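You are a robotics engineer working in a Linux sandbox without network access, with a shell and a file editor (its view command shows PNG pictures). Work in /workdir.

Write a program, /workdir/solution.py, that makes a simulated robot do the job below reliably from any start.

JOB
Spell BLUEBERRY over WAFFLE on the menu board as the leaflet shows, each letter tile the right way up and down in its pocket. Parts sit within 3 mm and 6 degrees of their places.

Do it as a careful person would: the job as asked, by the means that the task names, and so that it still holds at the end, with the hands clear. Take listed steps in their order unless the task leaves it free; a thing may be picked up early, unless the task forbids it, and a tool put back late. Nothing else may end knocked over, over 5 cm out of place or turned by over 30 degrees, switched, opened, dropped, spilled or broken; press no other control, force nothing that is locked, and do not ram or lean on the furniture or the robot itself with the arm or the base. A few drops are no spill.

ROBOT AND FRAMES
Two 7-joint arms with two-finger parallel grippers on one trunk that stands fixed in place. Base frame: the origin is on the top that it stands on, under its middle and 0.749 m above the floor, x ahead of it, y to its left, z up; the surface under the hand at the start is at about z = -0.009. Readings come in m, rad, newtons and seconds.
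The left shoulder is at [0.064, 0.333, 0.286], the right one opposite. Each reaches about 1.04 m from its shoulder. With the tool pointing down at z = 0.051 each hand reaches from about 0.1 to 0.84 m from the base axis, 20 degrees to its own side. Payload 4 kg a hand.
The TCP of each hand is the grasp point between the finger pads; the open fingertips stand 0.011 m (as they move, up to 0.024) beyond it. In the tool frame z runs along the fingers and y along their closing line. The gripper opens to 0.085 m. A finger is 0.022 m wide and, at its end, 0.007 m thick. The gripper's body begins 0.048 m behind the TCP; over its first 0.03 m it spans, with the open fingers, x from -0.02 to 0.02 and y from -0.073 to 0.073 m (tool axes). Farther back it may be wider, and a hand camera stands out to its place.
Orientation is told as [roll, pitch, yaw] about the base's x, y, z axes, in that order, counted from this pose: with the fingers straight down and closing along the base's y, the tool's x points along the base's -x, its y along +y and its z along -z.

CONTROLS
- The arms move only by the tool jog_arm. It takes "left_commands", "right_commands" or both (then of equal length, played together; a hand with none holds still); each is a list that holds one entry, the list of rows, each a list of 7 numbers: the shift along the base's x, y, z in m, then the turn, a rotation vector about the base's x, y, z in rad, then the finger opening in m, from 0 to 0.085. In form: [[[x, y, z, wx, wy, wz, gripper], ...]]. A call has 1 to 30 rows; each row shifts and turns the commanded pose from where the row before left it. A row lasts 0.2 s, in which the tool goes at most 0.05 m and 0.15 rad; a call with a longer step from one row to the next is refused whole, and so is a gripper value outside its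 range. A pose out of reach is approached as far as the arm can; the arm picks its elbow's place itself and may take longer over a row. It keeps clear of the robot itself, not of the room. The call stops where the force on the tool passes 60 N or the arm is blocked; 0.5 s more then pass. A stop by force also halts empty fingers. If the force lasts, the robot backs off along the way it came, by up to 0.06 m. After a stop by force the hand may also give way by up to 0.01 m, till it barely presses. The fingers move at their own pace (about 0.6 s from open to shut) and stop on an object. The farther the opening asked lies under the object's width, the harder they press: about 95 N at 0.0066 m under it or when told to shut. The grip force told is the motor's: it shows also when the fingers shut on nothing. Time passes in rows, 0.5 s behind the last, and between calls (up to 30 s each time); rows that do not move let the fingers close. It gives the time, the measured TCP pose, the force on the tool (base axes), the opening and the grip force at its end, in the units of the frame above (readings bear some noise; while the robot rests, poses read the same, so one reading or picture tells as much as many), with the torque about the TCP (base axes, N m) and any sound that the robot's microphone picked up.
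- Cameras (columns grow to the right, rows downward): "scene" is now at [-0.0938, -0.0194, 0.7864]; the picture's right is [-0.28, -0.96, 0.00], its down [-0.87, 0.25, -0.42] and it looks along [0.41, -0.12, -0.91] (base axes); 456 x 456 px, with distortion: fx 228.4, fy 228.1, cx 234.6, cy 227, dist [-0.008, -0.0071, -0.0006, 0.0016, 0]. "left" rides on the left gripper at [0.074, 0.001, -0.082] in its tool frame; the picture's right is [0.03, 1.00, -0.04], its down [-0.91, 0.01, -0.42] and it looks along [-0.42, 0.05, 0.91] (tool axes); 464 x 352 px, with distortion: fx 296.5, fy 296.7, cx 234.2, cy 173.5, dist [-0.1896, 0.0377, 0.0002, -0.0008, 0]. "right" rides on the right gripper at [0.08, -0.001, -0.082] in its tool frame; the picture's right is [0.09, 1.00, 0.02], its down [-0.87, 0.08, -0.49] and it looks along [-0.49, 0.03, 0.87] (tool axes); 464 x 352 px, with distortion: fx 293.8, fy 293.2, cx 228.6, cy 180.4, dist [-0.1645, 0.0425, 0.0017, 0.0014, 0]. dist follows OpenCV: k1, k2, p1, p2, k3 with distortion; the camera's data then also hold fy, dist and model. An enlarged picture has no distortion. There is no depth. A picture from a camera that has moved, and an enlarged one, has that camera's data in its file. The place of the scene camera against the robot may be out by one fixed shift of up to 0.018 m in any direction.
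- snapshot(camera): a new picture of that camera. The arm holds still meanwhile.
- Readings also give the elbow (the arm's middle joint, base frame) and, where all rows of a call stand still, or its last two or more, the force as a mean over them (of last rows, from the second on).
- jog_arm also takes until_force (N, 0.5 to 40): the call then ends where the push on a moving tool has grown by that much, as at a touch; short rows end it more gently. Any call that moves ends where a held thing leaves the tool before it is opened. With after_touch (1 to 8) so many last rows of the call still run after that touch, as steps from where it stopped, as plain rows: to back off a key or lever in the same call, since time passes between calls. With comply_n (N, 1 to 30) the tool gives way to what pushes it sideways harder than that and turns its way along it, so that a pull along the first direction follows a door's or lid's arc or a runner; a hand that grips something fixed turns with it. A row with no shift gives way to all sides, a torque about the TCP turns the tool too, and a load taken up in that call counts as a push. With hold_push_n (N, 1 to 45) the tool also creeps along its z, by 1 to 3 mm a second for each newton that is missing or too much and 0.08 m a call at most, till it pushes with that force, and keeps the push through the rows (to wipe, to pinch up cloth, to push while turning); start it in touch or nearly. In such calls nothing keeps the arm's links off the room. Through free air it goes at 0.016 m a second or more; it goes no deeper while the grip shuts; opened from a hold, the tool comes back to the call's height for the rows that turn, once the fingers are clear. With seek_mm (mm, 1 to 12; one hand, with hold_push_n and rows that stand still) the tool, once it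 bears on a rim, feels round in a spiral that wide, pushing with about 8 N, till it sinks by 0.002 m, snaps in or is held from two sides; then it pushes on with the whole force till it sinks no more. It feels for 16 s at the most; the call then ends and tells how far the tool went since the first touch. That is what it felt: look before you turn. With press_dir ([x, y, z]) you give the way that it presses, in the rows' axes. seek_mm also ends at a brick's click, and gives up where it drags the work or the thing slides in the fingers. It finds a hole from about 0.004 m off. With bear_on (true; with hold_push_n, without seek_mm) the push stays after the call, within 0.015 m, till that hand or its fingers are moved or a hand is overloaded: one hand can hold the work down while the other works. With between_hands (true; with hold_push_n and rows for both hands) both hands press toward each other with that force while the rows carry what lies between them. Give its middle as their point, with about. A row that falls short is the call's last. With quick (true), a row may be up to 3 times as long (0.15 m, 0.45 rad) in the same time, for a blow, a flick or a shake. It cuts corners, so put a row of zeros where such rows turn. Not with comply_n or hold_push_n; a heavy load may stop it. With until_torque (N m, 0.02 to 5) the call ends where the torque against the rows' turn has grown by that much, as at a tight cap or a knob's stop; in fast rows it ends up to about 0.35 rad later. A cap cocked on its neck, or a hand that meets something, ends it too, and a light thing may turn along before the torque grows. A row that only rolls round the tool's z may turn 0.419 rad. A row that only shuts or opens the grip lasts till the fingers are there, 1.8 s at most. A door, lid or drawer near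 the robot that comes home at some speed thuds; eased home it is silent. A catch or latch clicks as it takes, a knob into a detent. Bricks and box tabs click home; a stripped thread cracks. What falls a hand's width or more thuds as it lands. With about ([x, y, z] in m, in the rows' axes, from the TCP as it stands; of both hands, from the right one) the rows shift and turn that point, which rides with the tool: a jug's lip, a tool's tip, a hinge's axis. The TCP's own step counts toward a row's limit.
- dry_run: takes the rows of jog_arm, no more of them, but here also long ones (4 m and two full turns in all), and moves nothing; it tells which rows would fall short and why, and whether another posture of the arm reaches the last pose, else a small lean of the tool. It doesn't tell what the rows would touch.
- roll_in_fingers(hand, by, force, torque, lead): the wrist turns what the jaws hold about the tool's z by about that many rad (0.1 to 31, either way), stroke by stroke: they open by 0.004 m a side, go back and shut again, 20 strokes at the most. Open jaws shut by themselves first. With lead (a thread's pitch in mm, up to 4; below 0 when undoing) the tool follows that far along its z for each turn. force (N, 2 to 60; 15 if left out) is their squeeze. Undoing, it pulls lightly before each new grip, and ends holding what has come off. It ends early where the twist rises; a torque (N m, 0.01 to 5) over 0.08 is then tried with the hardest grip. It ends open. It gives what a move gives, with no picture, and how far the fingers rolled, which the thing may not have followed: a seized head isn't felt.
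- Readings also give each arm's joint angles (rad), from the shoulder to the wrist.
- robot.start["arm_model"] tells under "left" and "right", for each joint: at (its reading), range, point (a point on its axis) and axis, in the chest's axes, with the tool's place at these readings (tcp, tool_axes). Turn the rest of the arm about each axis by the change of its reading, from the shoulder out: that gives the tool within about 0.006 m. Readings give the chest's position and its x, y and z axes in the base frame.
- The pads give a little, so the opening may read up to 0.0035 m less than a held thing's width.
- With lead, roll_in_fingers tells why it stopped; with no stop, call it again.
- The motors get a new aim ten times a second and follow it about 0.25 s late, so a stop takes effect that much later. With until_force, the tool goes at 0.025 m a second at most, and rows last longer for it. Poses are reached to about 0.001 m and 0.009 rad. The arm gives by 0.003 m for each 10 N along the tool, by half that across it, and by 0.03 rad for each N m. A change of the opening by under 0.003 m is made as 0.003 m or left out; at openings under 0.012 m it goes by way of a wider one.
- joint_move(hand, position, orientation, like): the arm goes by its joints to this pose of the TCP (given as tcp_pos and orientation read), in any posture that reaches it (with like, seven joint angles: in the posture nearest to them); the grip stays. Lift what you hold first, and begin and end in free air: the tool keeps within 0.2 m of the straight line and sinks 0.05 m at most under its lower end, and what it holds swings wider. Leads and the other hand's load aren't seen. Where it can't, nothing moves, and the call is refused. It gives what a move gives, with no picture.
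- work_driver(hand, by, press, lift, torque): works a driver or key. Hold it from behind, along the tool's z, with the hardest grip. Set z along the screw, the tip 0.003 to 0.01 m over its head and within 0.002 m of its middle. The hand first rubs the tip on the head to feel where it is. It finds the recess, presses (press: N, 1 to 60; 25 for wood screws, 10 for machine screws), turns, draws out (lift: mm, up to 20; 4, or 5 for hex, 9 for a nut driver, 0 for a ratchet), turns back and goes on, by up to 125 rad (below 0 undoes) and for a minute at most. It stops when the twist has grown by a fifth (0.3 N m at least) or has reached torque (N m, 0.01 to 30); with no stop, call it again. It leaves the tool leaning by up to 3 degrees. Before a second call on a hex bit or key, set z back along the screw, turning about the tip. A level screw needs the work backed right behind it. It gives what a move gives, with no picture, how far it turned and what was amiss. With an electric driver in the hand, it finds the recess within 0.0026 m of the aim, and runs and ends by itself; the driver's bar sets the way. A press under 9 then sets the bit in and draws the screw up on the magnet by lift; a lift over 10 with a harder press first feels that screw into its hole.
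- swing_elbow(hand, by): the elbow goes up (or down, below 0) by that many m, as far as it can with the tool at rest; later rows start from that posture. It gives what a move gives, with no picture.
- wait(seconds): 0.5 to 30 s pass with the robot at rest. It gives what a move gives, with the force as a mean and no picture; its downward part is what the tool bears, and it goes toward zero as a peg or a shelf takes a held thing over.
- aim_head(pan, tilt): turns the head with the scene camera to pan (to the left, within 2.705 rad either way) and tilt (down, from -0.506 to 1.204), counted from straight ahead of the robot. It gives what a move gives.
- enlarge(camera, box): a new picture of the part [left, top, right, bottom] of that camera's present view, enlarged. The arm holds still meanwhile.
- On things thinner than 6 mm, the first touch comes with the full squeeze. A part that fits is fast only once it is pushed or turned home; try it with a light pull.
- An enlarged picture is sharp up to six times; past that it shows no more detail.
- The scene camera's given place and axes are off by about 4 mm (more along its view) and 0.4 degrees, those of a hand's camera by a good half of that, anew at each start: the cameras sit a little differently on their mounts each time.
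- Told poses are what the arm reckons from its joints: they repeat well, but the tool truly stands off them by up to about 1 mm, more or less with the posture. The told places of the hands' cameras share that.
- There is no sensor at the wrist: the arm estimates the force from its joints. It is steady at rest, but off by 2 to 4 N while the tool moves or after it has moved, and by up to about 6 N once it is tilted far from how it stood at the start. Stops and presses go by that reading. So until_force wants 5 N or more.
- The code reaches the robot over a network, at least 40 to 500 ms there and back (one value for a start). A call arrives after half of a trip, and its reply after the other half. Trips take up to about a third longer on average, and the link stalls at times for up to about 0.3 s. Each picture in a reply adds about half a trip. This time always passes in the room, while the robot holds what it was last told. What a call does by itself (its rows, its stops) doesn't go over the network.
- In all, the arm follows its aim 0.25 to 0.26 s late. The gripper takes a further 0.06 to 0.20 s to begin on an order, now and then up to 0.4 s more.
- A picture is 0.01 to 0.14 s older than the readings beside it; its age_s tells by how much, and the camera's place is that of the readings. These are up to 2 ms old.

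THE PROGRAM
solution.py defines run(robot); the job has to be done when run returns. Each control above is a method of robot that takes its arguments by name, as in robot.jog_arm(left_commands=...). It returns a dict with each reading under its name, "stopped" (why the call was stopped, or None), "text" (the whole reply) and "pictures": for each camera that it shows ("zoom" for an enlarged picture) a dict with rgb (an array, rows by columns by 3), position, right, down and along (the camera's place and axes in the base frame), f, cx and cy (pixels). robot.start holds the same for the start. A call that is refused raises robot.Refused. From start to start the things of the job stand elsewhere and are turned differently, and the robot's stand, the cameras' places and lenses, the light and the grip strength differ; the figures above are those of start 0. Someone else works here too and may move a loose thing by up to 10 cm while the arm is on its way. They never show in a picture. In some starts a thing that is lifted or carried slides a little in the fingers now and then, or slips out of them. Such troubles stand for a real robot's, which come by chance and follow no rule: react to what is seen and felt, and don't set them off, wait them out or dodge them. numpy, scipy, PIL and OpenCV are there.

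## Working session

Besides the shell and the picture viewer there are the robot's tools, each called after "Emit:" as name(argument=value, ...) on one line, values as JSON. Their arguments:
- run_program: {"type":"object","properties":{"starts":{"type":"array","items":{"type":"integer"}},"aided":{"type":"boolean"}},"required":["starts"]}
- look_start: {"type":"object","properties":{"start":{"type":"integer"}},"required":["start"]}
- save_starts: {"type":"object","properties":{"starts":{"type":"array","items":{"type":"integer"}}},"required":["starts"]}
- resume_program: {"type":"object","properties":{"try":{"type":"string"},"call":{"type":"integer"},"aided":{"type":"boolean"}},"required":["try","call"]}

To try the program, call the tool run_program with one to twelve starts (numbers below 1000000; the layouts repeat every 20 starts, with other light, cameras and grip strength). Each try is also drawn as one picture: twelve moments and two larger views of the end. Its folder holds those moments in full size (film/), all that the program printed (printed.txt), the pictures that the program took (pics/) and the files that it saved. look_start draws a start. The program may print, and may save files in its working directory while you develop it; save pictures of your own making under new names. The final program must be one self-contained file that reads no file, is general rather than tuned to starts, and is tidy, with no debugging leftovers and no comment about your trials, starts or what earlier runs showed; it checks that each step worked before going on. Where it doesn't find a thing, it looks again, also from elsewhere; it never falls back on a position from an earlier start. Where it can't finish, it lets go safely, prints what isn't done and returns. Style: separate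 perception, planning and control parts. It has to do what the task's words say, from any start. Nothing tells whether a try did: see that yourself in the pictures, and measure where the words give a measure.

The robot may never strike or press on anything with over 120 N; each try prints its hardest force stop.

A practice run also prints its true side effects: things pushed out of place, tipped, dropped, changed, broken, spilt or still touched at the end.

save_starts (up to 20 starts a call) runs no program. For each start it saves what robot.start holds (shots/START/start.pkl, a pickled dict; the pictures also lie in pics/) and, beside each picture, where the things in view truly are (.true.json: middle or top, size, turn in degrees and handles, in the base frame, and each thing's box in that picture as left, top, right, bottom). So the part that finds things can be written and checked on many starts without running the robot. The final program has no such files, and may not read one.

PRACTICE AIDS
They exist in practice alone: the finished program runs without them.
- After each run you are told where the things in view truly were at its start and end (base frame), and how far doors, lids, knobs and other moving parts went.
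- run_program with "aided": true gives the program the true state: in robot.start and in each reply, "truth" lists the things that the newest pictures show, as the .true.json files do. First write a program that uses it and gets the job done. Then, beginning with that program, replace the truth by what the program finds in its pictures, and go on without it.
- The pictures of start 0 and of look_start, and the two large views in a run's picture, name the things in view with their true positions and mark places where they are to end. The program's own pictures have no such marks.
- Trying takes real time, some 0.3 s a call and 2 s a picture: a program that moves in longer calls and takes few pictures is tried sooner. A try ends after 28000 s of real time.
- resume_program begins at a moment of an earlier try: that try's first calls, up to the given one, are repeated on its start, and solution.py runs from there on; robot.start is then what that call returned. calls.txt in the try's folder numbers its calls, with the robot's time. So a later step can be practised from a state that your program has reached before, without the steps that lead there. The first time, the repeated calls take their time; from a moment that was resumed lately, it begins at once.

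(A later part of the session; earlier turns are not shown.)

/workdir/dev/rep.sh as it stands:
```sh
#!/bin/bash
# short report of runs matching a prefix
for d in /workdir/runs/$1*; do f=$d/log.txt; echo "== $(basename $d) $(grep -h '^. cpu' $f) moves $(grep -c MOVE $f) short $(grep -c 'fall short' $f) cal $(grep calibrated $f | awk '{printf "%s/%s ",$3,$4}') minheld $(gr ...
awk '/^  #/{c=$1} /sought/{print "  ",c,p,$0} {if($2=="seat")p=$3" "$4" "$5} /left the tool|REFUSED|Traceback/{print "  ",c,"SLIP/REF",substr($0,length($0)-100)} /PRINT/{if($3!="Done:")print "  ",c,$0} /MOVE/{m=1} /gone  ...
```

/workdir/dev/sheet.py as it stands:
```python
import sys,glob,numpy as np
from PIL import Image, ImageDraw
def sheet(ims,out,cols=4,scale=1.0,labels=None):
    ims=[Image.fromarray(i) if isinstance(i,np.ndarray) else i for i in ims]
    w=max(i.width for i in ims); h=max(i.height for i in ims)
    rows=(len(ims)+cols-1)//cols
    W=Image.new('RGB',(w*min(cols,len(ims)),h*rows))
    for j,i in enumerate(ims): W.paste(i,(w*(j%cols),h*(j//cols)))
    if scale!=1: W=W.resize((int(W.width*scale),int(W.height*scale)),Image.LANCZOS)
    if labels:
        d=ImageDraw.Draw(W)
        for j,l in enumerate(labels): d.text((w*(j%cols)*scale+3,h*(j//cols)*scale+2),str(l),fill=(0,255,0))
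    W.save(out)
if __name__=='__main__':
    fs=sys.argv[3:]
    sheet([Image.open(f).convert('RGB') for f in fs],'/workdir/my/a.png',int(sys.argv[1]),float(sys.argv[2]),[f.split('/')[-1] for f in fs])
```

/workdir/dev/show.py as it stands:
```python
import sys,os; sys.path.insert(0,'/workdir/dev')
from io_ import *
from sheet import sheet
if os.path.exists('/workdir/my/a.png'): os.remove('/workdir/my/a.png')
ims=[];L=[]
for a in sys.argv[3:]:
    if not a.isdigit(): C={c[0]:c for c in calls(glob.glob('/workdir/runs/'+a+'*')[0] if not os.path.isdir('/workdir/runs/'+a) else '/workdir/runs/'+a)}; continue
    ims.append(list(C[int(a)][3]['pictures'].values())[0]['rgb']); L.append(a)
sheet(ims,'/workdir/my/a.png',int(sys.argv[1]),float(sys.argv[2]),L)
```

Emit:
run_program(starts=[120,126,127,128,129,130,131,132,133,136])

```text
start 120: the program ran to its end; ended at 763 s after 408 calls; force stops 0; side effects: none; picture: runs/013_start120/film.png
truly, at the start (base frame, m): menu board middle [0.318, -0.191, 0.002], turned -94.0 degrees; letter b tile middle [0.167, 0.054, 0.0], turned -84.0 degrees; letter l tile middle [0.334, -0.505, 0.0], turned 57.0 degrees; letter u tile middle [0.531, 0.034, 0.0], turned 4.0 degrees; letter b tile middle [0.434, -0.642, 0.0], turned 26.0 degrees; letter e tile middle [0.29, 0.097, 0.0], turned 74.0 degrees; letter r tile middle [0.358, 0.103, 0.0], turned -98.0 degrees; letter r tile middle [0.26, -0.41, 0.0], turned -119.0 degrees; letter y tile middle [0.399, 0.152, 0.0], turned -110.0 degrees; letter w tile middle [0.476, -0.499, 0.0], turned -44.0 degrees; letter a tile middle [0.396, -0.432, 0.0], turned 16.0 degrees; letter f tile middle [0.33, 0.329, 0.0], turned 85.0 degrees; letter f tile middle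 [0.217, 0.147, 0.0], turned -164.0 degrees; letter l tile middle [0.317, -0.571, 0.0], turned 7.0 degrees; letter e tile middle [0.428, 0.043, 0.0], turned -158.0 degrees; leaflet middle [0.6, -0.238, 0.133], turned -92.0 degrees
truly, at the end (base frame, m): menu board middle [0.318, -0.191, 0.002], turned -94.0 degrees; letter b tile middle [0.336, -0.192, 0.014], turned -94.0 degrees; letter l tile middle [0.266, -0.243, 0.014], turned -93.0 degrees; letter u tile middle [0.34, -0.119, 0.014], turned -94.0 degrees; letter e tile middle [0.264, -0.28, 0.014], turned -94.0 degrees; letter b tile middle [0.345, -0.045, 0.014], turned -94.0 degrees; letter e tile middle [0.333, -0.229, 0.014], turned -93.0 degrees; letter r tile middle [0.33, -0.266, 0.014], turned -94.0 degrees; letter r tile middle [0.328, -0.302, 0.014], turned -94.0 degrees; letter y tile middle [0.326, -0.339, 0.014], turned -94.0 degrees; letter w tile middle [0.276, -0.096, 0.014], turned -94.0 degrees; letter a tile middle [0.273, -0.132, 0.014], turned -94.0 degrees; letter f tile middle [0.268, -0.206, 0.014], turned -94.0 degrees; letter f tile middle [0.271, -0.17, 0.014], turned -94.0 degrees; letter l tile middle [0.343, -0.081, 0.014], turned -94.0 degrees; letter e tile middle [0.338, -0.156, 0.014], turned -93.0 degrees
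Done: the board reads BLUEBERRY over WAFFLE.

start 126: the program ran to its end; ended at 1033 s after 543 calls; force stops 0; side effects: none; picture: runs/013_start126/film.png
truly, at the start (base frame, m): menu board middle [0.311, 0.136, 0.008], turned -103.0 degrees; letter b tile middle [0.454, 0.42, 0.006], turned 33.0 degrees; letter l tile middle [0.346, 0.641, 0.006], turned -125.0 degrees; letter u tile middle [0.44, -0.197, 0.006], turned -124.0 degrees; letter e tile middle [0.308, 0.393, 0.006], turned -130.0 degrees; letter b tile middle [0.495, -0.093, 0.006], turned -120.0 degrees; letter r tile middle [0.085, -0.021, 0.006], turned 95.0 degrees; letter r tile middle [0.285, -0.194, 0.006], turned 69.0 degrees; letter y tile middle [0.187, 0.336, 0.006], turned 161.0 degrees; letter a tile middle [0.118, -0.169, 0.006], turned 95.0 degrees; letter f tile middle [0.401, -0.316, 0.006], turned -71.0 degrees; letter f tile middle [0.379, 0.375, 0.006], turned -174.0 degrees; letter l tile middle [0.318, 0.504, 0.006], turned 80.0 degrees; letter e tile middle [0.382, -0.224, 0.006], turned -103.0 degrees; leaflet middle [0.589, 0.143, 0.122], turned -99.0 degrees; letter p tile middle [0.296, -0.111, 0.006], turned -86.0 degrees
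truly, at the end (base frame, m): menu board middle [0.311, 0.136, 0.008], turned -103.0 degrees; letter b tile middle [0.367, 0.291, 0.021], turned -103.0 degrees; letter l tile middle [0.358, 0.251, 0.021], turned -103.0 degrees; letter u tile middle [0.349, 0.212, 0.021], turned -103.0 degrees; letter e tile middle [0.32, 0.092, 0.021], turned -103.0 degrees; letter b tile middle [0.33, 0.132, 0.021], turned -103.0 degrees; letter e tile middle [0.235, 0.048, 0.021], turned -103.0 degrees; letter r tile middle [0.085, -0.021, 0.006], turned 95.0 degrees; letter r tile middle [0.311, 0.052, 0.021], turned -103.0 degrees; letter y tile middle [0.293, -0.028, 0.021], turned -103.0 degrees; letter w tile middle [0.281, 0.248, 0.021], turned -103.0 degrees; letter a tile middle [0.272, 0.208, 0.021], turned -104.0 degrees; letter f tile middle [0.263, 0.168, 0.021], turned -104.0 degrees; letter f tile middle [0.254, 0.129, 0.021], turned -103.0 degrees; letter l tile middle [0.245, 0.089, 0.021], turned -103.0 degrees; letter e tile middle [0.339, 0.172, 0.021], turned -103.0 degrees
Not done: the R of BLUEBERRY, pocket 8.

start 127: the program ran to its end; ended at 796 s after 455 calls; force stops 0; side effects: none; picture: runs/013_start127/film.png
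truly, at the start (base frame, m): menu board middle [0.347, 0.003, 0.001], turned -93.0 degrees; letter b tile middle [0.307, 0.266, -0.001], turned -78.0 degrees; letter l tile middle [0.073, -0.115, -0.001], turned -71.0 degrees; letter u tile middle [0.472, -0.262, -0.001], turned 89.0 degrees; letter e tile middle [0.35, -0.25, -0.001], turned 117.0 degrees; letter b tile middle [0.268, -0.339, -0.001], turned 91.0 degrees; letter e tile middle [0.303, 0.342, -0.001], turned -68.0 degrees; letter r tile middle [0.164, 0.316, -0.001], turned -103.0 degrees; letter r tile middle [0.211, 0.371, -0.001], turned -129.0 degrees; letter y tile middle [0.465, 0.32, -0.001], turned -51.0 degrees; letter w tile middle [0.415, 0.487, -0.001], turned 70.0 degrees; letter a tile middle [0.375, 0.29, -0.001], turned -72.0 degrees; letter f tile middle [0.421, -0.25, -0.001], turned -179.0 degrees; letter f tile middle [0.472, -0.323, -0.001], turned -12.0 degrees; letter l tile middle [0.262, -0.411, -0.001], turned -146.0 degrees; letter e tile middle [0.152, 0.142, -0.001], turned 147.0 degrees
truly, at the end (base frame, m): menu board middle [0.347, 0.003, 0.001], turned -93.0 degrees; letter b tile middle [0.373, 0.154, 0.014], turned -93.0 degrees; letter l tile middle [0.371, 0.115, 0.014], turned -93.0 degrees; letter u tile middle [0.37, 0.078, 0.014], turned -93.0 degrees; letter e tile middle [0.367, 0.04, 0.014], turned -93.0 degrees; letter b tile middle [0.365, 0.003, 0.014], turned -93.0 degrees; letter e tile middle [0.292, -0.089, 0.014], turned -93.0 degrees; letter r tile middle [0.361, -0.073, 0.014], turned -94.0 degrees; letter r tile middle [0.359, -0.111, 0.014], turned -93.0 degrees; letter y tile middle [0.356, -0.148, 0.014], turned -93.0 degrees;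 letter w tile middle [0.303, 0.101, 0.014], turned -93.0 degrees; letter a tile middle [0.3, 0.063, 0.014], turned -94.0 degrees; letter f tile middle [0.296, -0.012, 0.014], turned -94.0 degrees; letter f tile middle [0.298, 0.025, 0.014], turned -93.0 degrees; letter l tile middle [0.293, -0.05, 0.014], turned -93.0 degrees; letter e tile middle [0.363, -0.035, 0.014], turned -93.0 degrees
Setback: the L does not go down.
Done: the board reads BLUEBERRY over WAFFLE.

start 128: the program ran to its end; ended at 873 s after 415 calls; force stops 0; side effects: none; picture: runs/013_start128/film.png
truly, at the start (base frame, m): menu board middle [0.369, -0.08, 0.005], turned -97.0 degrees; letter b tile middle [0.139, 0.218, 0.003], turned 84.0 degrees; letter l tile middle [0.45, -0.386, 0.003], turned -143.0 degrees; letter u tile middle [0.346, 0.257, 0.003], turned 38.0 degrees; letter e tile middle [0.423, -0.532, 0.003], turned 95.0 degrees; letter b tile middle [0.459, 0.356, 0.003], turned 71.0 degrees; letter e tile middle [0.156, -0.299, 0.003], turned -35.0 degrees; letter r tile middle [0.393, -0.313, 0.003], turned -89.0 degrees; letter r tile middle [0.328, 0.188, 0.003], turned 91.0 degrees; letter y tile middle [0.39, 0.165, 0.003], turned 155.0 degrees; letter a tile middle [0.438, 0.139, 0.003], turned 62.0 degrees; letter f tile middle [0.114, 0.087, 0.003], turned 8.0 degrees; letter f tile middle [0.207, -0.242, 0.003], turned 70.0 degrees; letter l tile middle [0.322, -0.463, 0.003], turned -112.0 degrees; letter e tile middle [0.5, 0.213, 0.003], turned 15.0 degrees; leaflet middle [0.598, -0.13, 0.123], turned -100.0 degrees
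truly, at the end (base frame, m): menu board middle [0.369, -0.08, 0.005], turned -97.0 degrees; letter b tile middle [0.386, -0.082, 0.017], turned -98.0 degrees; letter l tile middle [0.401, 0.029, 0.017], turned -97.0 degrees; letter u tile middle [0.396, -0.009, 0.017], turned -98.0 degrees; letter e tile middle [0.391, -0.045, 0.017], turned -98.0 degrees; letter b tile middle [0.406, 0.066, 0.017], turned -98.0 degrees; letter e tile middle [0.308, -0.165, 0.017], turned -97.0 degrees; letter r tile middle [0.371, -0.192, 0.017], turned -98.0 degrees; letter r tile middle [0.376, -0.156, 0.017], turned -98.0 degrees; letter y tile middle [0.366, -0.229, 0.017], turned -97.0 degrees; letter w tile middle [0.332, 0.019, 0.017], turned -98.0 degrees; letter a tile middle [0.327, -0.018, 0.017], turned -98.0 degrees; letter f tile middle [0.322, -0.055, 0.017], turned -97.0 degrees; letter f tile middle [0.317, -0.091, 0.017], turned -98.0 degrees; letter l tile middle [0.313, -0.129, 0.017], turned -97.0 degrees; letter e tile middle [0.381, -0.119, 0.017], turned -97.0 degrees
Done: the board reads BLUEBERRY over WAFFLE.

start 129: the program ran to its end; ended at 731 s after 390 calls; force stops 0; side effects: none; picture: runs/013_start129/film.png
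truly, at the start (base frame, m): menu board middle [0.394, -0.062, 0.007], turned -84.0 degrees; letter b tile middle [0.591, -0.446, 0.005], turned -47.0 degrees; letter l tile middle [0.356, -0.438, 0.005], turned -174.0 degrees; letter u tile middle [0.445, -0.321, 0.005], turned -18.0 degrees; letter e tile middle [0.431, -0.391, 0.005], turned 99.0 degrees; letter b tile middle [0.24, 0.317, 0.005], turned 171.0 degrees; letter e tile middle [0.353, 0.388, 0.005], turned 75.0 degrees; letter r tile middle [0.576, -0.327, 0.005], turned 108.0 degrees; letter r tile middle [0.222, 0.441, 0.005], turned 23.0 degrees; letter y tile middle [0.2, 0.148, 0.005], turned -90.0 degrees; letter w tile middle [0.315, 0.254, 0.005], turned 76.0 degrees; letter a tile middle [0.128, -0.269, 0.005], turned 30.0 degrees; letter f tile middle [0.401, 0.18, 0.005], turned 134.0 degrees; letter f tile middle [0.19, -0.454, 0.005], turned -34.0 degrees; letter l tile middle [0.461, 0.284, 0.005], turned -175.0 degrees; letter e tile middle [0.139, 0.224, 0.005], turned -75.0 degrees
truly, at the end (base frame, m): menu board middle [0.393, -0.062, 0.007], turned -84.0 degrees; letter b tile middle [0.395, 0.088, 0.019], turned -84.0 degrees; letter l tile middle [0.35, -0.122, 0.019], turned -84.0 degrees; letter u tile middle [0.403, 0.014, 0.019], turned -84.0 degrees; letter e tile middle [0.407, -0.023, 0.019], turned -84.0 degrees; letter b tile middle [0.411, -0.06, 0.019], turned -84.0 degrees; letter e tile middle [0.414, -0.097, 0.019], turned -84.0 degrees; letter r tile middle [0.418, -0.134, 0.019], turned -84.0 degrees; letter r tile middle [0.422, -0.17, 0.019], turned -84.0 degrees; letter y tile middle [0.426, -0.207, 0.019], turned -84.0 degrees; letter w tile middle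 [0.334, 0.025, 0.019], turned -84.0 degrees; letter a tile middle [0.338, -0.012, 0.019], turned -84.0 degrees; letter f tile middle [0.342, -0.048, 0.019], turned -84.0 degrees; letter f tile middle [0.347, -0.086, 0.019], turned -84.0 degrees; letter l tile middle [0.399, 0.051, 0.019], turned -84.0 degrees; letter e tile middle [0.354, -0.159, 0.019], turned -84.0 degrees
Done: the board reads BLUEBERRY over WAFFLE.

start 130: the program ran to its end; ended at 749 s after 389 calls; force stops 0; side effects: none; picture: runs/013_start130/film.png
truly, at the start (base frame, m): menu board middle [0.348, -0.055, 0.004], turned -94.0 degrees; letter b tile middle [0.399, 0.24, 0.002], turned 12.0 degrees; letter l tile middle [0.268, 0.265, 0.002], turned -82.0 degrees; letter u tile middle [0.22, 0.225, 0.002], turned 48.0 degrees; letter e tile middle [0.22, -0.433, 0.002], turned 62.0 degrees; letter b tile middle [0.409, -0.469, 0.002], turned -149.0 degrees; letter e tile middle [0.322, -0.387, 0.002], turned -117.0 degrees; letter r tile middle [0.378, -0.279, 0.002], turned -94.0 degrees; letter r tile middle [0.298, 0.329, 0.002], turned 85.0 degrees; letter y tile middle [0.198, 0.323, 0.002], turned 180.0 degrees; letter w tile middle [0.133, -0.253, 0.002], turned -103.0 degrees; letter a tile middle [0.308, 0.382, 0.002], turned -175.0 degrees; letter f tile middle [0.343, 0.19, 0.002], turned 120.0 degrees; letter f tile middle [0.45, 0.171, 0.002], turned 72.0 degrees; letter l tile middle [0.511, -0.438, 0.002], turned -14.0 degrees; letter e tile middle [0.47, -0.332, 0.002], turned 71.0 degrees
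truly, at the end (base frame, m): menu board middle [0.348, -0.055, 0.004], turned -94.0 degrees; letter b tile middle [0.365, -0.056, 0.017], turned -94.0 degrees; letter l tile middle [0.293, -0.109, 0.017], turned -94.0 degrees; letter u tile middle [0.37, 0.02, 0.017], turned -94.0 degrees; letter e tile middle [0.291, -0.147, 0.017], turned -94.0 degrees; letter b tile middle [0.375, 0.097, 0.017], turned -94.0 degrees; letter e tile middle [0.364, -0.094, 0.017], turned -93.0 degrees; letter r tile middle [0.361, -0.132, 0.017], turned -94.0 degrees; letter r tile middle [0.359, -0.171, 0.017], turned -94.0 degrees; letter y tile middle [0.356, -0.209, 0.017], turned -94.0 degrees; letter w tile middle [0.304, 0.044, 0.017], turned -94.0 degrees; letter a tile middle [0.301, 0.005, 0.017], turned -94.0 degrees; letter f tile middle [0.296, -0.071, 0.017], turned -94.0 degrees; letter f tile middle [0.299, -0.033, 0.017], turned -94.0 degrees; letter l tile middle [0.373, 0.058, 0.017], turned -93.0 degrees; letter e tile middle [0.369, -0.018, 0.017], turned -94.0 degrees
Done: the board reads BLUEBERRY over WAFFLE.

start 131: the program ran to its end; ended at 755 s after 371 calls; force stops 0; side effects: none; picture: runs/013_start131/film.png
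truly, at the start (base frame, m): menu board middle [0.351, -0.077, 0.007], turned -91.0 degrees; letter b tile middle [0.284, 0.258, 0.005], turned -135.0 degrees; letter l tile middle [0.207, -0.263, 0.005], turned 96.0 degrees; letter u tile middle [0.364, -0.332, 0.005], turned -120.0 degrees; letter e tile middle [0.29, -0.374, 0.005], turned 123.0 degrees; letter b tile middle [0.46, -0.408, 0.005], turned 146.0 degrees; letter e tile middle [0.322, 0.158, 0.005], turned 123.0 degrees; letter r tile middle [0.257, -0.459, 0.005], turned 180.0 degrees; letter r tile middle [0.126, 0.208, 0.005], turned -62.0 degrees; letter y tile middle [0.269, 0.197, 0.005], turned -19.0 degrees; letter w tile middle [0.506, -0.524, 0.005], turned -138.0 degrees; letter a tile middle [0.416, -0.367, 0.005], turned 167.0 degrees; letter f tile middle [0.198, 0.216, 0.005], turned 6.0 degrees; letter f tile middle [0.276, 0.388, 0.005], turned -94.0 degrees; letter l tile middle [0.108, 0.104, 0.005], turned -139.0 degrees; letter e tile middle [0.501, 0.167, 0.005], turned -53.0 degrees
truly, at the end (base frame, m): menu board middle [0.351, -0.078, 0.007], turned -91.0 degrees; letter b tile middle [0.371, 0.075, 0.02], turned -91.0 degrees; letter l tile middle [0.371, 0.037, 0.02], turned -91.0 degrees; letter u tile middle [0.37, -0.001, 0.02], turned -91.0 degrees; letter e tile middle [0.298, -0.172, 0.02], turned -91.0 degrees; letter b tile middle [0.368, -0.077, 0.02], turned -91.0 degrees; letter e tile middle [0.368, -0.116, 0.02], turned -91.0 degrees; letter r tile middle [0.367, -0.193, 0.02], turned -91.0 degrees; letter r tile middle [0.367, -0.155, 0.02], turned -91.0 degrees; letter y tile middle [0.366, -0.231, 0.02], turned -91.0 degrees; letter w tile middle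 [0.301, 0.019, 0.02], turned -91.0 degrees; letter a tile middle [0.301, -0.019, 0.02], turned -91.0 degrees; letter f tile middle [0.3, -0.057, 0.02], turned -91.0 degrees; letter f tile middle [0.299, -0.096, 0.02], turned -91.0 degrees; letter l tile middle [0.299, -0.134, 0.02], turned -91.0 degrees; letter e tile middle [0.369, -0.04, 0.02], turned -91.0 degrees
Setback: the fingers did not close on the B.
Done: the board reads BLUEBERRY over WAFFLE.

start 132: the program ran to its end; ended at 802 s after 463 calls; force stops 0; side effects: none; picture: runs/013_start132/film.png
truly, at the start (base frame, m): menu board middle [0.297, -0.083, 0.002], turned -76.0 degrees; letter b tile middle [0.541, -0.439, 0.0], turned 170.0 degrees; letter l tile middle [0.313, 0.267, 0.0], turned 96.0 degrees; letter u tile middle [0.574, -0.306, 0.0], turned -46.0 degrees; letter e tile middle [0.506, 0.237, 0.0], turned -101.0 degrees; letter b tile middle [0.277, 0.342, 0.0], turned -142.0 degrees; letter e tile middle [0.321, -0.505, 0.0], turned -160.0 degrees; letter r tile middle [0.28, 0.144, 0.0], turned -91.0 degrees; letter r tile middle [0.251, -0.487, 0.0], turned -55.0 degrees; letter y tile middle [0.385, -0.43, 0.0], turned 3.0 degrees; letter w tile middle [0.363, 0.214, 0.0], turned 95.0 degrees; letter a tile middle [0.203, 0.339, 0.0], turned 62.0 degrees; letter f tile middle [0.099, 0.082, 0.0], turned -137.0 degrees; letter f tile middle [0.395, -0.368, 0.0], turned 22.0 degrees; letter l tile middle [0.151, -0.345, 0.0], turned -92.0 degrees; letter e tile middle [0.123, 0.251, 0.0], turned 5.0 degrees
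truly, at the end (base frame, m): menu board middle [0.297, -0.083, 0.002], turned -75.0 degrees; letter b tile middle [0.276, 0.066, 0.014], turned -75.0 degrees; letter l tile middle [0.286, 0.03, 0.014], turned -75.0 degrees; letter u tile middle [0.295, -0.006, 0.014], turned -75.0 degrees; letter e tile middle [0.323, -0.116, 0.014], turned -76.0 degrees; letter b tile middle [0.314, -0.079, 0.014], turned -76.0 degrees; letter e tile middle [0.304, -0.043, 0.014], turned -75.0 degrees; letter r tile middle [0.332, -0.151, 0.014], turned -76.0 degrees; letter r tile middle [0.342, -0.188, 0.014], turned -76.0 degrees; letter y tile middle [0.351, -0.224, 0.014], turned -76.0 degrees; letter w tile middle [0.225, -0.005, 0.014], turned -76.0 degrees; letter a tile middle [0.235, -0.042, 0.014], turned -75.0 degrees; letter f tile middle [0.244, -0.078, 0.014], turned -75.0 degrees; letter f tile middle [0.253, -0.114, 0.014], turned -76.0 degrees; letter l tile middle [0.263, -0.15, 0.014], turned -75.0 degrees; letter e tile middle [0.272, -0.187, 0.014], turned -75.0 degrees
Setback: the E does not go down.
Done: the board reads BLUEBERRY over WAFFLE.

start 133: the program ran to its end; ended at 783 s after 423 calls; force stops 0; side effects: none; picture: runs/013_start133/film.png
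truly, at the start (base frame, m): menu board middle [0.372, -0.103, 0.01], turned -94.0 degrees; letter l tile middle [0.383, -0.321, 0.008], turned 81.0 degrees; letter u tile middle [0.344, 0.218, 0.008], turned 149.0 degrees; letter e tile middle [0.088, -0.238, 0.008], turned -15.0 degrees; letter b tile middle [0.492, 0.232, 0.008], turned 96.0 degrees; letter e tile middle [0.312, -0.506, 0.008], turned 130.0 degrees; letter r tile middle [0.402, 0.125, 0.008], turned -72.0 degrees; letter r tile middle [0.263, 0.267, 0.008], turned -48.0 degrees; letter y tile middle [0.302, 0.133, 0.008], turned 45.0 degrees; letter w tile middle [0.224, 0.199, 0.008], turned -114.0 degrees; letter a tile middle [0.489, 0.159, 0.008], turned -73.0 degrees; letter f tile middle [0.298, -0.395, 0.008], turned -95.0 degrees; letter f tile middle [0.522, -0.421, 0.008], turned 144.0 degrees; letter l tile middle [0.418, 0.357, 0.008], turned -94.0 degrees; letter e tile middle [0.392, -0.45, 0.008], turned -15.0 degrees; leaflet middle [0.599, -0.135, 0.141], turned -93.0 degrees
truly, at the end (base frame, m): menu board middle [0.372, -0.103, 0.01], turned -94.0 degrees; letter b tile middle [0.389, -0.104, 0.022], turned -94.0 degrees; letter l tile middle [0.319, -0.155, 0.022], turned -93.0 degrees; letter u tile middle [0.394, -0.029, 0.022], turned -94.0 degrees; letter e tile middle [0.317, -0.192, 0.022], turned -94.0 degrees; letter b tile middle [0.398, 0.045, 0.022], turned -94.0 degrees; letter e tile middle [0.387, -0.141, 0.022], turned -94.0 degrees; letter r tile middle [0.385, -0.178, 0.022], turned -94.0 degrees; letter r tile middle [0.382, -0.214, 0.022], turned -94.0 degrees; letter y tile middle [0.38, -0.252, 0.022], turned -94.0 degrees; letter w tile middle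 [0.329, -0.006, 0.022], turned -94.0 degrees; letter a tile middle [0.326, -0.043, 0.022], turned -94.0 degrees; letter f tile middle [0.323, -0.08, 0.022], turned -94.0 degrees; letter f tile middle [0.322, -0.118, 0.022], turned -94.0 degrees; letter l tile middle [0.396, 0.008, 0.022], turned -93.0 degrees; letter e tile middle [0.392, -0.067, 0.022], turned -94.0 degrees
Done: the board reads BLUEBERRY over WAFFLE.

start 136: the program ran to its end; ended at 923 s after 424 calls; force stops 0; side effects: none; picture: runs/013_start136/film.png
truly, at the start (base frame, m): menu board middle [0.328, -0.041, 0.01], turned -93.0 degrees; letter b tile middle [0.491, -0.469, 0.008], turned 136.0 degrees; letter u tile middle [0.437, 0.195, 0.008], turned 53.0 degrees; letter e tile middle [0.205, 0.254, 0.008], turned -110.0 degrees; letter b tile middle [0.298, -0.433, 0.008], turned 159.0 degrees; letter e tile middle [0.362, -0.396, 0.008], turned -45.0 degrees; letter r tile middle [0.351, 0.212, 0.008], turned -146.0 degrees; letter r tile middle [0.508, -0.371, 0.008], turned -108.0 degrees; letter y tile middle [0.38, -0.32, 0.008], turned -23.0 degrees; letter w tile middle [0.203, 0.42, 0.008], turned 149.0 degrees; letter a tile middle [0.438, 0.26, 0.008], turned -91.0 degrees; letter f tile middle [0.113, -0.19, 0.008], turned 177.0 degrees; letter f tile middle [0.327, 0.294, 0.008], turned 60.0 degrees; letter l tile middle [0.141, 0.272, 0.008], turned 1.0 degrees; letter e tile middle [0.121, 0.198, 0.008], turned 140.0 degrees; leaflet middle [0.567, -0.081, 0.135], turned -94.0 degrees
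truly, at the end (base frame, m): menu board middle [0.328, -0.042, 0.01], turned -93.0 degrees; letter b tile middle [0.355, 0.123, 0.024], turned -93.0 degrees; letter l tile middle [0.27, -0.101, 0.024], turned -93.0 degrees; letter u tile middle [0.351, 0.04, 0.024], turned -93.0 degrees; letter e tile middle [0.345, -0.084, 0.024], turned -93.0 degrees; letter b tile middle [0.347, -0.043, 0.024], turned -93.0 degrees; letter e tile middle [0.349, -0.002, 0.024], turned -93.0 degrees; letter r tile middle [0.341, -0.166, 0.024], turned -93.0 degrees; letter r tile middle [0.342, -0.125, 0.024], turned -93.0 degrees; letter y tile middle [0.338, -0.208, 0.024], turned -93.0 degrees; letter w tile middle [0.278, 0.065, 0.024], turned -93.0 degrees; letter a tile middle [0.276, 0.023, 0.024], turned -93.0 degrees; letter f tile middle [0.274, -0.018, 0.024], turned -93.0 degrees; letter f tile middle [0.272, -0.06, 0.024], turned -93.0 degrees; letter l tile middle [0.353, 0.081, 0.024], turned -93.0 degrees; letter e tile middle [0.267, -0.142, 0.024], turned -92.0 degrees
Setback: the fingers have no room beside the E.
Done: the board reads BLUEBERRY over WAFFLE.
```

```bash
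cd /workdir && dev/rep.sh 013; grep -n "PRINT\|MOVE" runs/013_start126/log.txt | cut -c1-150 | tail -40; cat runs/013_start126/printed.txt
```

```text
== 013_start120 . cpu 116 moves 18 short 0 cal 151/0.285 158/0.326  minheld 0.846
   #200 [0.2 -0.1 2.7 . sought [-0.626 -0.313 0.0]
   #204 [0.1 0.1 3.0 . sought [-0.97 0.297 0.0]
   #223 [0.1 -0.3 3.0 . sought [-0.0963 0.693 0.0]
   #227 [-0.2 -0.4 2.4 . sought [-0.525 1.2 0.0]
== 013_start126 . cpu 156 moves 27 short 0 cal 162/0.356 172/0.392  minheld 0.902
   #223 . tiles A gone R
   #238 . tiles A gone R
   #253 . tiles A gone R
   #267 . tiles A gone R
   #282 . tiles A gone R
   #296 . tiles A gone R
   #311 . tiles A gone R
   #325 . tiles A gone R
   #340 . tiles A gone R
   #355 . tiles A gone R
   #370 . tiles A gone R
   #384 . tiles A gone R
   #543 . PRINT Not done: the R of BLUEBERRY pocket 8.
== 013_start127 . cpu 120 moves 19 short 0 cal 131/0.338 148/0.426  minheld 0.878
   #109 [0.1 0.1 3.3 . sought [0.616 -0.332 0.0]
   #113 [0.3 -0.0 3.6 . sought [0.747 -1.0 0.0]
   #117 [0.2 1.1 2.8 . sought [0.648 -0.327 0.0]
   #121 [0.3 0.0 3.5 . sought [0.929 0.315 0.0]
   #130 . PRINT Setback: the L does not go down.
   #148 [0.1 0.2 2.9 . sought [-0.527 0.461 0.0]
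   #254 [-0.2 -0.4 2.8 . sought [0.594 -0.371 0.0]
   #372 [0.4 -0.1 3.1 . sought [0.0 0.7 0.0]
   #376 [0.7 -0.5 3.8 . sought [-0.335 0.0855 0.0]
   #380 [0.7 -0.1 3.5 . sought [-0.808 -0.431 0.0]
   #439 [-0.0 0.3 3.3 . sought [0.17 -0.679 0.0]
== 013_start128 . cpu 153 moves 19 short 0 cal 152/0.407 157/0.4  minheld 0.891
   #241 [-0.5 -0.9 1.8 . sought [0.246 -0.655 0.0]
   #279 [-0.2 -0.3 2.9 . sought [-0.626 -0.313 0.0]
   #283 [0.4 -0.4 2.1 . sought [-0.895 -0.959 0.0]
   #302 [0.0 0.7 2.1 . sought [-0.66 0.233 0.0]
== 013_start129 . cpu 101 moves 17 short 0 cal 140/0.258 143/0.334  minheld 0.879
   #95 [0.9 -0.3 2.8 . sought [-0.199 -0.671 0.0]
   #251 [0.6 -1.0 2.1 . sought [0.0 -0.7 0.0]
== 013_start130 . cpu 115 moves 17 short 0 cal 141/0.388 165/0.445  minheld 0.885
   #90 [0.4 -0.5 2.8 . sought [-0.519 -0.469 0.0]
   #157 [-0.0 -0.2 3.0 . sought [-0.619 0.328 0.0]
   #171 . tiles EE gone R
   #227 . tiles RP gone R
== 013_start131 . cpu 110 moves 16 short 0 cal 141/0.381 144/0.371  minheld 0.891
   #86 . tiles AB gone B
   #86 . PRINT Setback: the fingers did not close on the B.
   #98 [-0.1 0.9 3.2 . sought [-0.538 -0.448 0.0]
   #176 [0.3 -0.4 3.7 . sought [0.18 0.676 0.0]
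   #180 [0.2 -0.3 3.0 . sought [-0.369 1.1 0.0]
   #231 [0.5 -0.2 2.7 . sought [0.0606 0.697 0.0]
   #235 [0.9 -0.0 3.3 . sought [0.408 0.0896 0.0]
   #272 [-0.1 -0.3 2.9 . sought [-0.547 -0.437 0.0]
   #291 [0.6 -0.5 2.5 . sought [-0.566 -0.412 0.0]
== 013_start132 . cpu 112 moves 21 short 0 cal 135/0.285 141/0.32  minheld 0.82
   #89 [1.0 1.4 2.7 . sought [-0.621 0.324 0.0]
   #155 [0.4 0.0 2.9 . sought [0.34 -0.612 0.0]
   #159 [0.3 0.3 3.2 . sought [0.653 0.0142 0.0]
   #163 [-0.0 0.2 3.5 . sought [1.2 0.472 0.0]
   #167 [-0.9 -0.2 3.3 . sought [1.8 0.718 0.0]
   #176 . PRINT Setback: the E does not go down.
   #186 . tiles PRE gone E
   #406 [-0.1 0.1 3.0 . sought [0.0537 0.698 0.0]
   #447 [-0.4 -0.1 3.0 . sought [-0.26 0.65 0.0]
== 013_start133 . cpu 131 moves 17 short 0 cal 182/0.512 186/0.493  minheld 0.891
   #283 [-0.3 -0.4 2.9 . sought [-0.0634 -0.697 0.0]
   #321 [0.2 -0.3 2.9 . sought [-0.301 0.632 0.0]
   #362 [0.4 0.2 3.0 . sought [0.57 -0.407 0.0]
   #366 [-0.1 0.7 2.9 . sought [1.1 -0.886 0.0]
   #370 [-0.7 0.1 2.8 . sought [0.38 -0.886 0.0]
== 013_start136 . cpu 119 moves 19 short 0 cal 162/0.404 170/0.401  minheld 0.844
   #119 [-0.7 0.8 2.5 . sought [-0.65 0.26 0.0]
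   #123 [-0.5 0.6 2.0 . sought [-1.1 -0.29 0.0]
   #158 . PRINT Setback: the fingers have no room beside the E.
385:. MOVE 0 B left 2 0 0 0.132 [0.453 0.42 0.0154] [0.366 0.292 0.0321]
421:. MOVE 1 L left 0 0 0 0.135 [0.346 0.641 0.0154] [0.357 0.251 0.0321]
456:. MOVE 2 U right 0 0 0 -8.88e-16 [0.44 -0.198 0.0154] [0.349 0.212 0.0321]
496:. MOVE 3 E left 0 0 0 0.0441 [0.381 -0.225 0.0154] [0.339 0.171 0.0321]
538:. MOVE 4 B left 0 35 0.921 2.53 [0.495 -0.0932 0.0154] [0.33 0.133 0.0321]
574:. MOVE 5 E left 2 12 0.316 1.76 [0.308 0.393 0.0154] [0.321 0.0918 0.0321]
612:. MOVE 6 R left 0 0 0 -8.88e-16 [0.285 -0.194 0.0154] [0.311 0.0515 0.0321]
648:. MOVE None R left 3 24 1.63 5.04 [0.0845 -0.0215 0.0154] [0.162 -0.09 0.0154]
680:. MOVE None R left 3 24 1.63 5.04 [0.0849 -0.0207 0.0154] [0.162 -0.09 0.0154]
712:. MOVE None R left 3 24 1.63 5.04 [0.085 -0.0205 0.0154] [0.162 -0.09 0.0154]
744:. MOVE None R left 3 24 1.63 5.04 [0.0847 -0.0205 0.0154] [0.162 -0.09 0.0154]
777:. MOVE None R left 3 24 1.63 5.04 [0.0851 -0.0207 0.0154] [0.162 -0.09 0.0154]
809:. MOVE None R left 3 24 1.63 5.04 [0.0852 -0.0206 0.0154] [0.162 -0.09 0.0154]
842:. MOVE None R left 3 24 1.63 5.04 [0.085 -0.0206 0.0154] [0.162 -0.09 0.0154]
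873:. MOVE None R left 3 24 1.63 5.04 [0.0849 -0.0206 0.0154] [0.162 -0.09 0.0154]
906:. MOVE None R left 3 24 1.63 5.04 [0.0852 -0.0205 0.0154] [0.162 -0.09 0.0154]
938:. MOVE None R left 3 24 1.63 5.04 [0.0849 -0.0208 0.0154] [0.162 -0.09 0.0154]
970:. MOVE None R left 3 24 1.63 5.04 [0.0854 -0.0206 0.0154] [0.162 -0.09 0.0154]
1002:. MOVE None R left 3 24 1.63 5.04 [0.085 -0.0207 0.0154] [0.162 -0.09 0.0154]
1035:. MOVE 8 Y right 2 35 0.921 4.02 [0.187 0.336 0.0154] [0.292 -0.0281 0.0321]
1077:. MOVE None W left 0 -24 1.71 5.4 [0.208 0.469 0.0154] [0.147 0.165 0.0154]
1117:. MOVE 9 W right 0 0 0 -8.88e-16 [0.146 0.166 0.0154] [0.28 0.247 0.0321]
1160:. MOVE 10 A left 0 12 0.316 1.62 [0.118 -0.169 0.0154] [0.272 0.209 0.0321]
1202:. MOVE 11 F right 0 0 0 0.099 [0.4 -0.316 0.0154] [0.263 0.169 0.0321]
1242:. MOVE 12 F left 0 0 0 1.16 [0.378 0.375 0.0154] [0.253 0.128 0.0321]
1282:. MOVE 13 L left 0 0 0 0.65 [0.318 0.504 0.0154] [0.244 0.0898 0.0321]
1317:. MOVE 14 E left 2 12 0.316 3.41 [0.17 0.538 0.0154] [0.235 0.0498 0.0321]
1357:. PRINT Not done: the R of BLUEBERRY pocket 8.
Not done: the R of BLUEBERRY, pocket 8.
```

View /workdir/runs/013_start126/film.png

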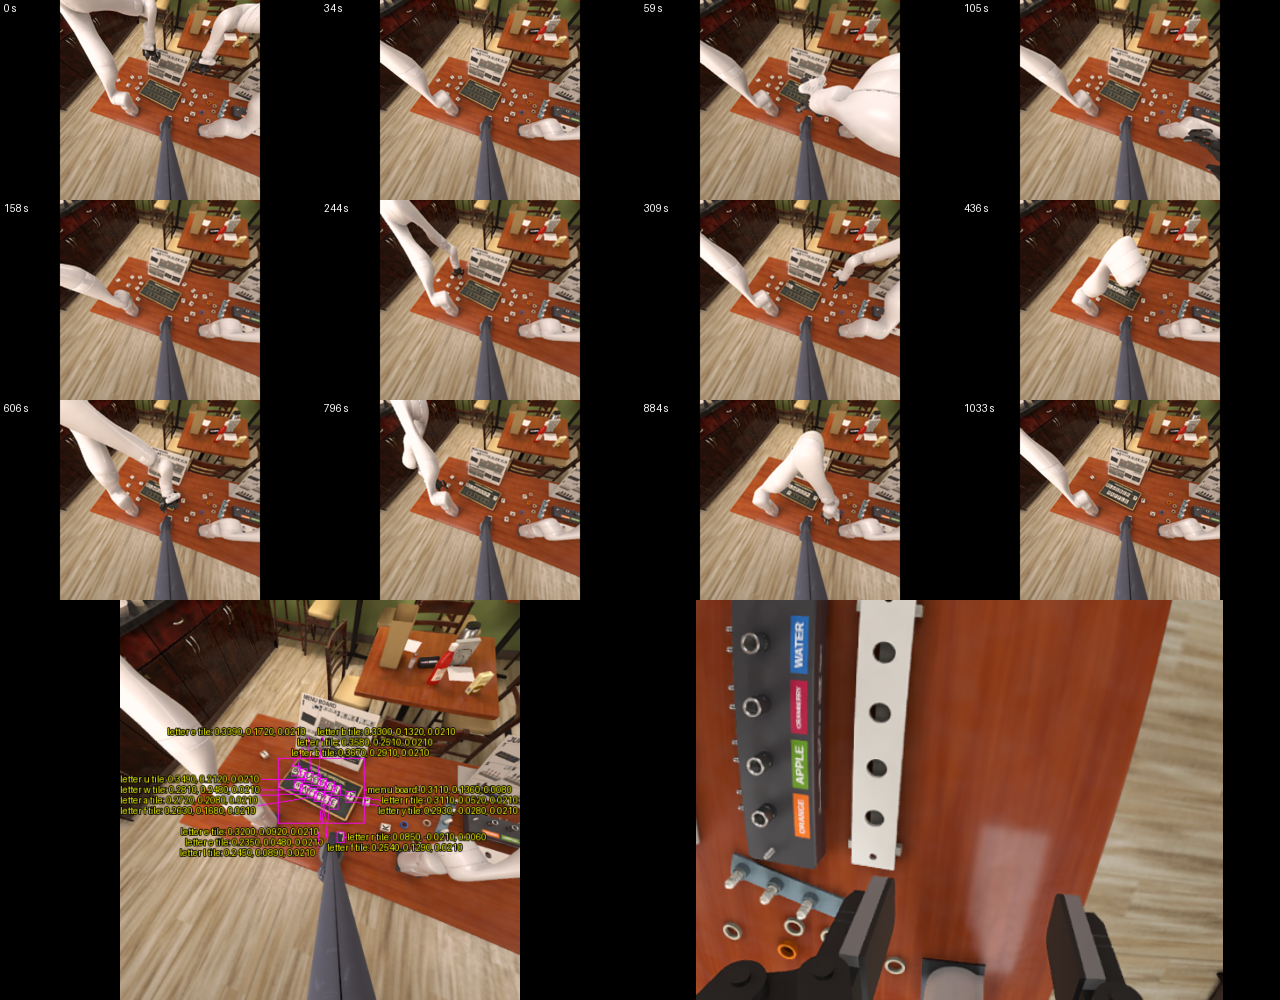

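```bash
cd /workdir && sed -n 648,680p runs/013_start126/log.txt | cut -c1-200; python3 dev/show.py 3 1.3 013_start126 223 224 229 2>&1 | tail -1
```

```text
. MOVE None R left 3 24 1.63 5.04 [0.0845 -0.0215 0.0154] [0.162 -0.09 0.0154]
  #220 dry_run t   
  #221 jog_arm t455.8  l n30 [0.1383,-0.0155,0.0781] [0.243,0.246,0.958] q[0.4,0.9,-1.1,2.1,0.7,0.8,0.4] F[0.2,-0.6,0.5] w0.0437/0.1 
. off [0.1 -1.2 0.3 -3.6 3.6 2.2]
  #222 jog_arm t458.0  l n8 [0.0965,-0.0207,0.0786] [0.004,0.424,0.096] q[0.4,1.1,-1.3,2.1,0.8,0.9,1.0] F[-0.6,1.2,0.3] w0.0437/0.0 
. off [-0.0 -0.3 0.1 3.1 5.4 -2.0]
  #223 snapshot t {'camera': 'left'}  
. board fit 0 0
. tiles A gone R
  #224 snapshot t {'camera': 'left'}  
. board fit 0 0
. tiles A gone 
  #225 swing_elbow t462.0 {'hand': 'left', 'by': 0.3} l n0 [0.0966,-0.0205,0.0787] [0.004,0.424,0.098] q[0.8,0.6,-0.4,2.1,-0.3,0.6,2.1] F[-1.7,0.1,1.0] w0.0437/0.0 ['left hand out of reach, approached
  #226 dry_run t   
  #227 jog_arm t463.8  l n5 [0.1134,-0.0218,0.207] [0.0,0.447,0.0] q[0.8,0.4,-0.4,1.9,-0.3,1.1,2.1] F[-1.4,0.7,0.7] w0.0848/0.1 
. off [-0.2 -0.3 0.3 -0.0 -3.0 0.0]
  #228 snapshot t {'camera': 'left'}  
. board fit 125 1
. tiles APK gone 
  #229 dry_run t   
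  #230 jog_arm t466.7  l n8 [0.1056,-0.0006,0.2063] [-0.003,0.448,0.785] q[0.7,0.1,-0.3,2.2,-0.6,0.8,1.7] F[-1.2,-1.0,1.1] w0.0848/0.1 
. off [0.5 0.3 -0.4 -0.5 -3.3 0.9]
  #231 snapshot t {'camera': 'left'}  
. board fit 148 0.987
. tiles RPAK gone 
  #232 dry_run t   
  #233 jog_arm t472.6  l n22 [0.1392,-0.0222,0.1184] [-0.001,-0.295,3.14] q[1.3,0.5,0.2,2.0,-0.5,0.9,-0.7] F[-1.2,-0.5,1.9] w0.0848/0.1 
. off [1.0 -0.7 0.5 1.0 -5.0 -1.9]
  #234 snapshot t {'camera': 'left'}  
. board fit 0 0
. new tile R [0.0849 -0.0207 0.0154] 95.3 1.21e-06
. tiles R gone 
. MOVE None R left 3 24 1.63 5.04 [0.0849 -0.0207 0.0154] [0.162 -0.09 0.0154]
IndexError: list index out of range
```

```bash
cd /workdir && python3 dev/show.py 2 1.3 013_start126 223 228 231 234 2>&1 | tail -1; cat dev/seats.py
```

```text
import sys,time,itertools,copy,re; sys.path.insert(0,'/workdir/dev')
from io_ import *
def placements(name):
    """(letter,pocket,side,quarter,lean,n_pick_view,n_close,n_held_view,n_feel,n_release,n_after_view,jam)"""
    out=[]; cur=None
    for l in open(glob.glob('/workdir/runs/'+name)[0]+'/log.txt'):
        a=l.split()
        if a[0][0]=='#': 
            n=int(a[0][1:])
            if cur is None: continue
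            if a[1]=='snapshot':
                if 'feel' in cur and 'after' not in cur: cur['after']=n
                elif 'pickfeel' not in cur: cur['pickview']=n
            if "until_force" in l and 'pickfeel' not in cur: cur['pickfeel']=n
            if 'feel' in cur and 'rel' not in cur and re.search(r'/0\.\d\s',l): cur['rel']=n
        elif a[1]=='MOVE':
            cur=dict(pocket=None if a[2]=='None' else int(a[2]),letter=a[3],side=a[4],q=int(a[5]),lean=int(a[6])); out.append(cur)
        elif cur and a[1]=='held' : cur['held']=n; cur['nh']=cur.get('nh',0)+1
        elif cur and a[1]=='seat' and 'feel' not in cur: cur['feel']=n
        elif cur and a[1]=='sought': cur['sought']=n
    return [c for c in out if 'after' in c and c['nh']==1 and 'rel' in c]
def tool(S,r,h): return S.frame(r[h+'_tcp_pos'],S.Rotation.from_euler('xyz',r[h+'_orientation']).as_matrix()@S.TOOL_DOWN)
if __name__=='__main__':
  S=lib()
  for name in sys.argv[1:]:
    C,V,W=load(S,name); R={c[0]:c[3] for c in C}; print(name,'scale %.4f table %.4f'%(W[max(W)].scale,W[max(W)].table))
    for c in placements(name):
        if c['pocket'] is None: continue
        h=c['side']; w=W[c['after']]; g=[g for g in S.grips(((c['lean'],),(10,),(0,)),w.scale) if g.quarter==c['q']][0]
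        T=tool(S,V[c['held']].r,h); held=w.held_tile(V[c['held']],c['letter'],T@S.inverse(g.tool)); ld=S.inverse(T)@held
        P=w.pocket(c['pocket']); sg=1 if c['q']==2 else -1
        seat=S.fit_tile(V[c['after']],c['letter'],P,w.scale,S.LYING).pose; lv=S.fit_tile(V[c['after']],c['letter'],P,w.scale,S.LEVEL).pose
        f=lambda p:(S.apply(S.inverse(P),p[:3,3])*1e3*[sg,sg,1]).round(1).tolist()
        F=(np.subtract(R[c['feel']][h+'_ft_force'],R[c['feel']-1][h+'_ft_force'])@P[:3,:3]*[sg,sg,1]).round(0).tolist()
        print(' ',c['letter'],h[0],c['q'],'%2d'%c['lean'],'inhand',f(P@g.tool@ld),'feel',f(tool(S,R[c['feel']],h)@ld),'F',F,'seated',f(seat)[:2],'z',f(lv)[2],'JAM' if 'sought' in c else '')
```

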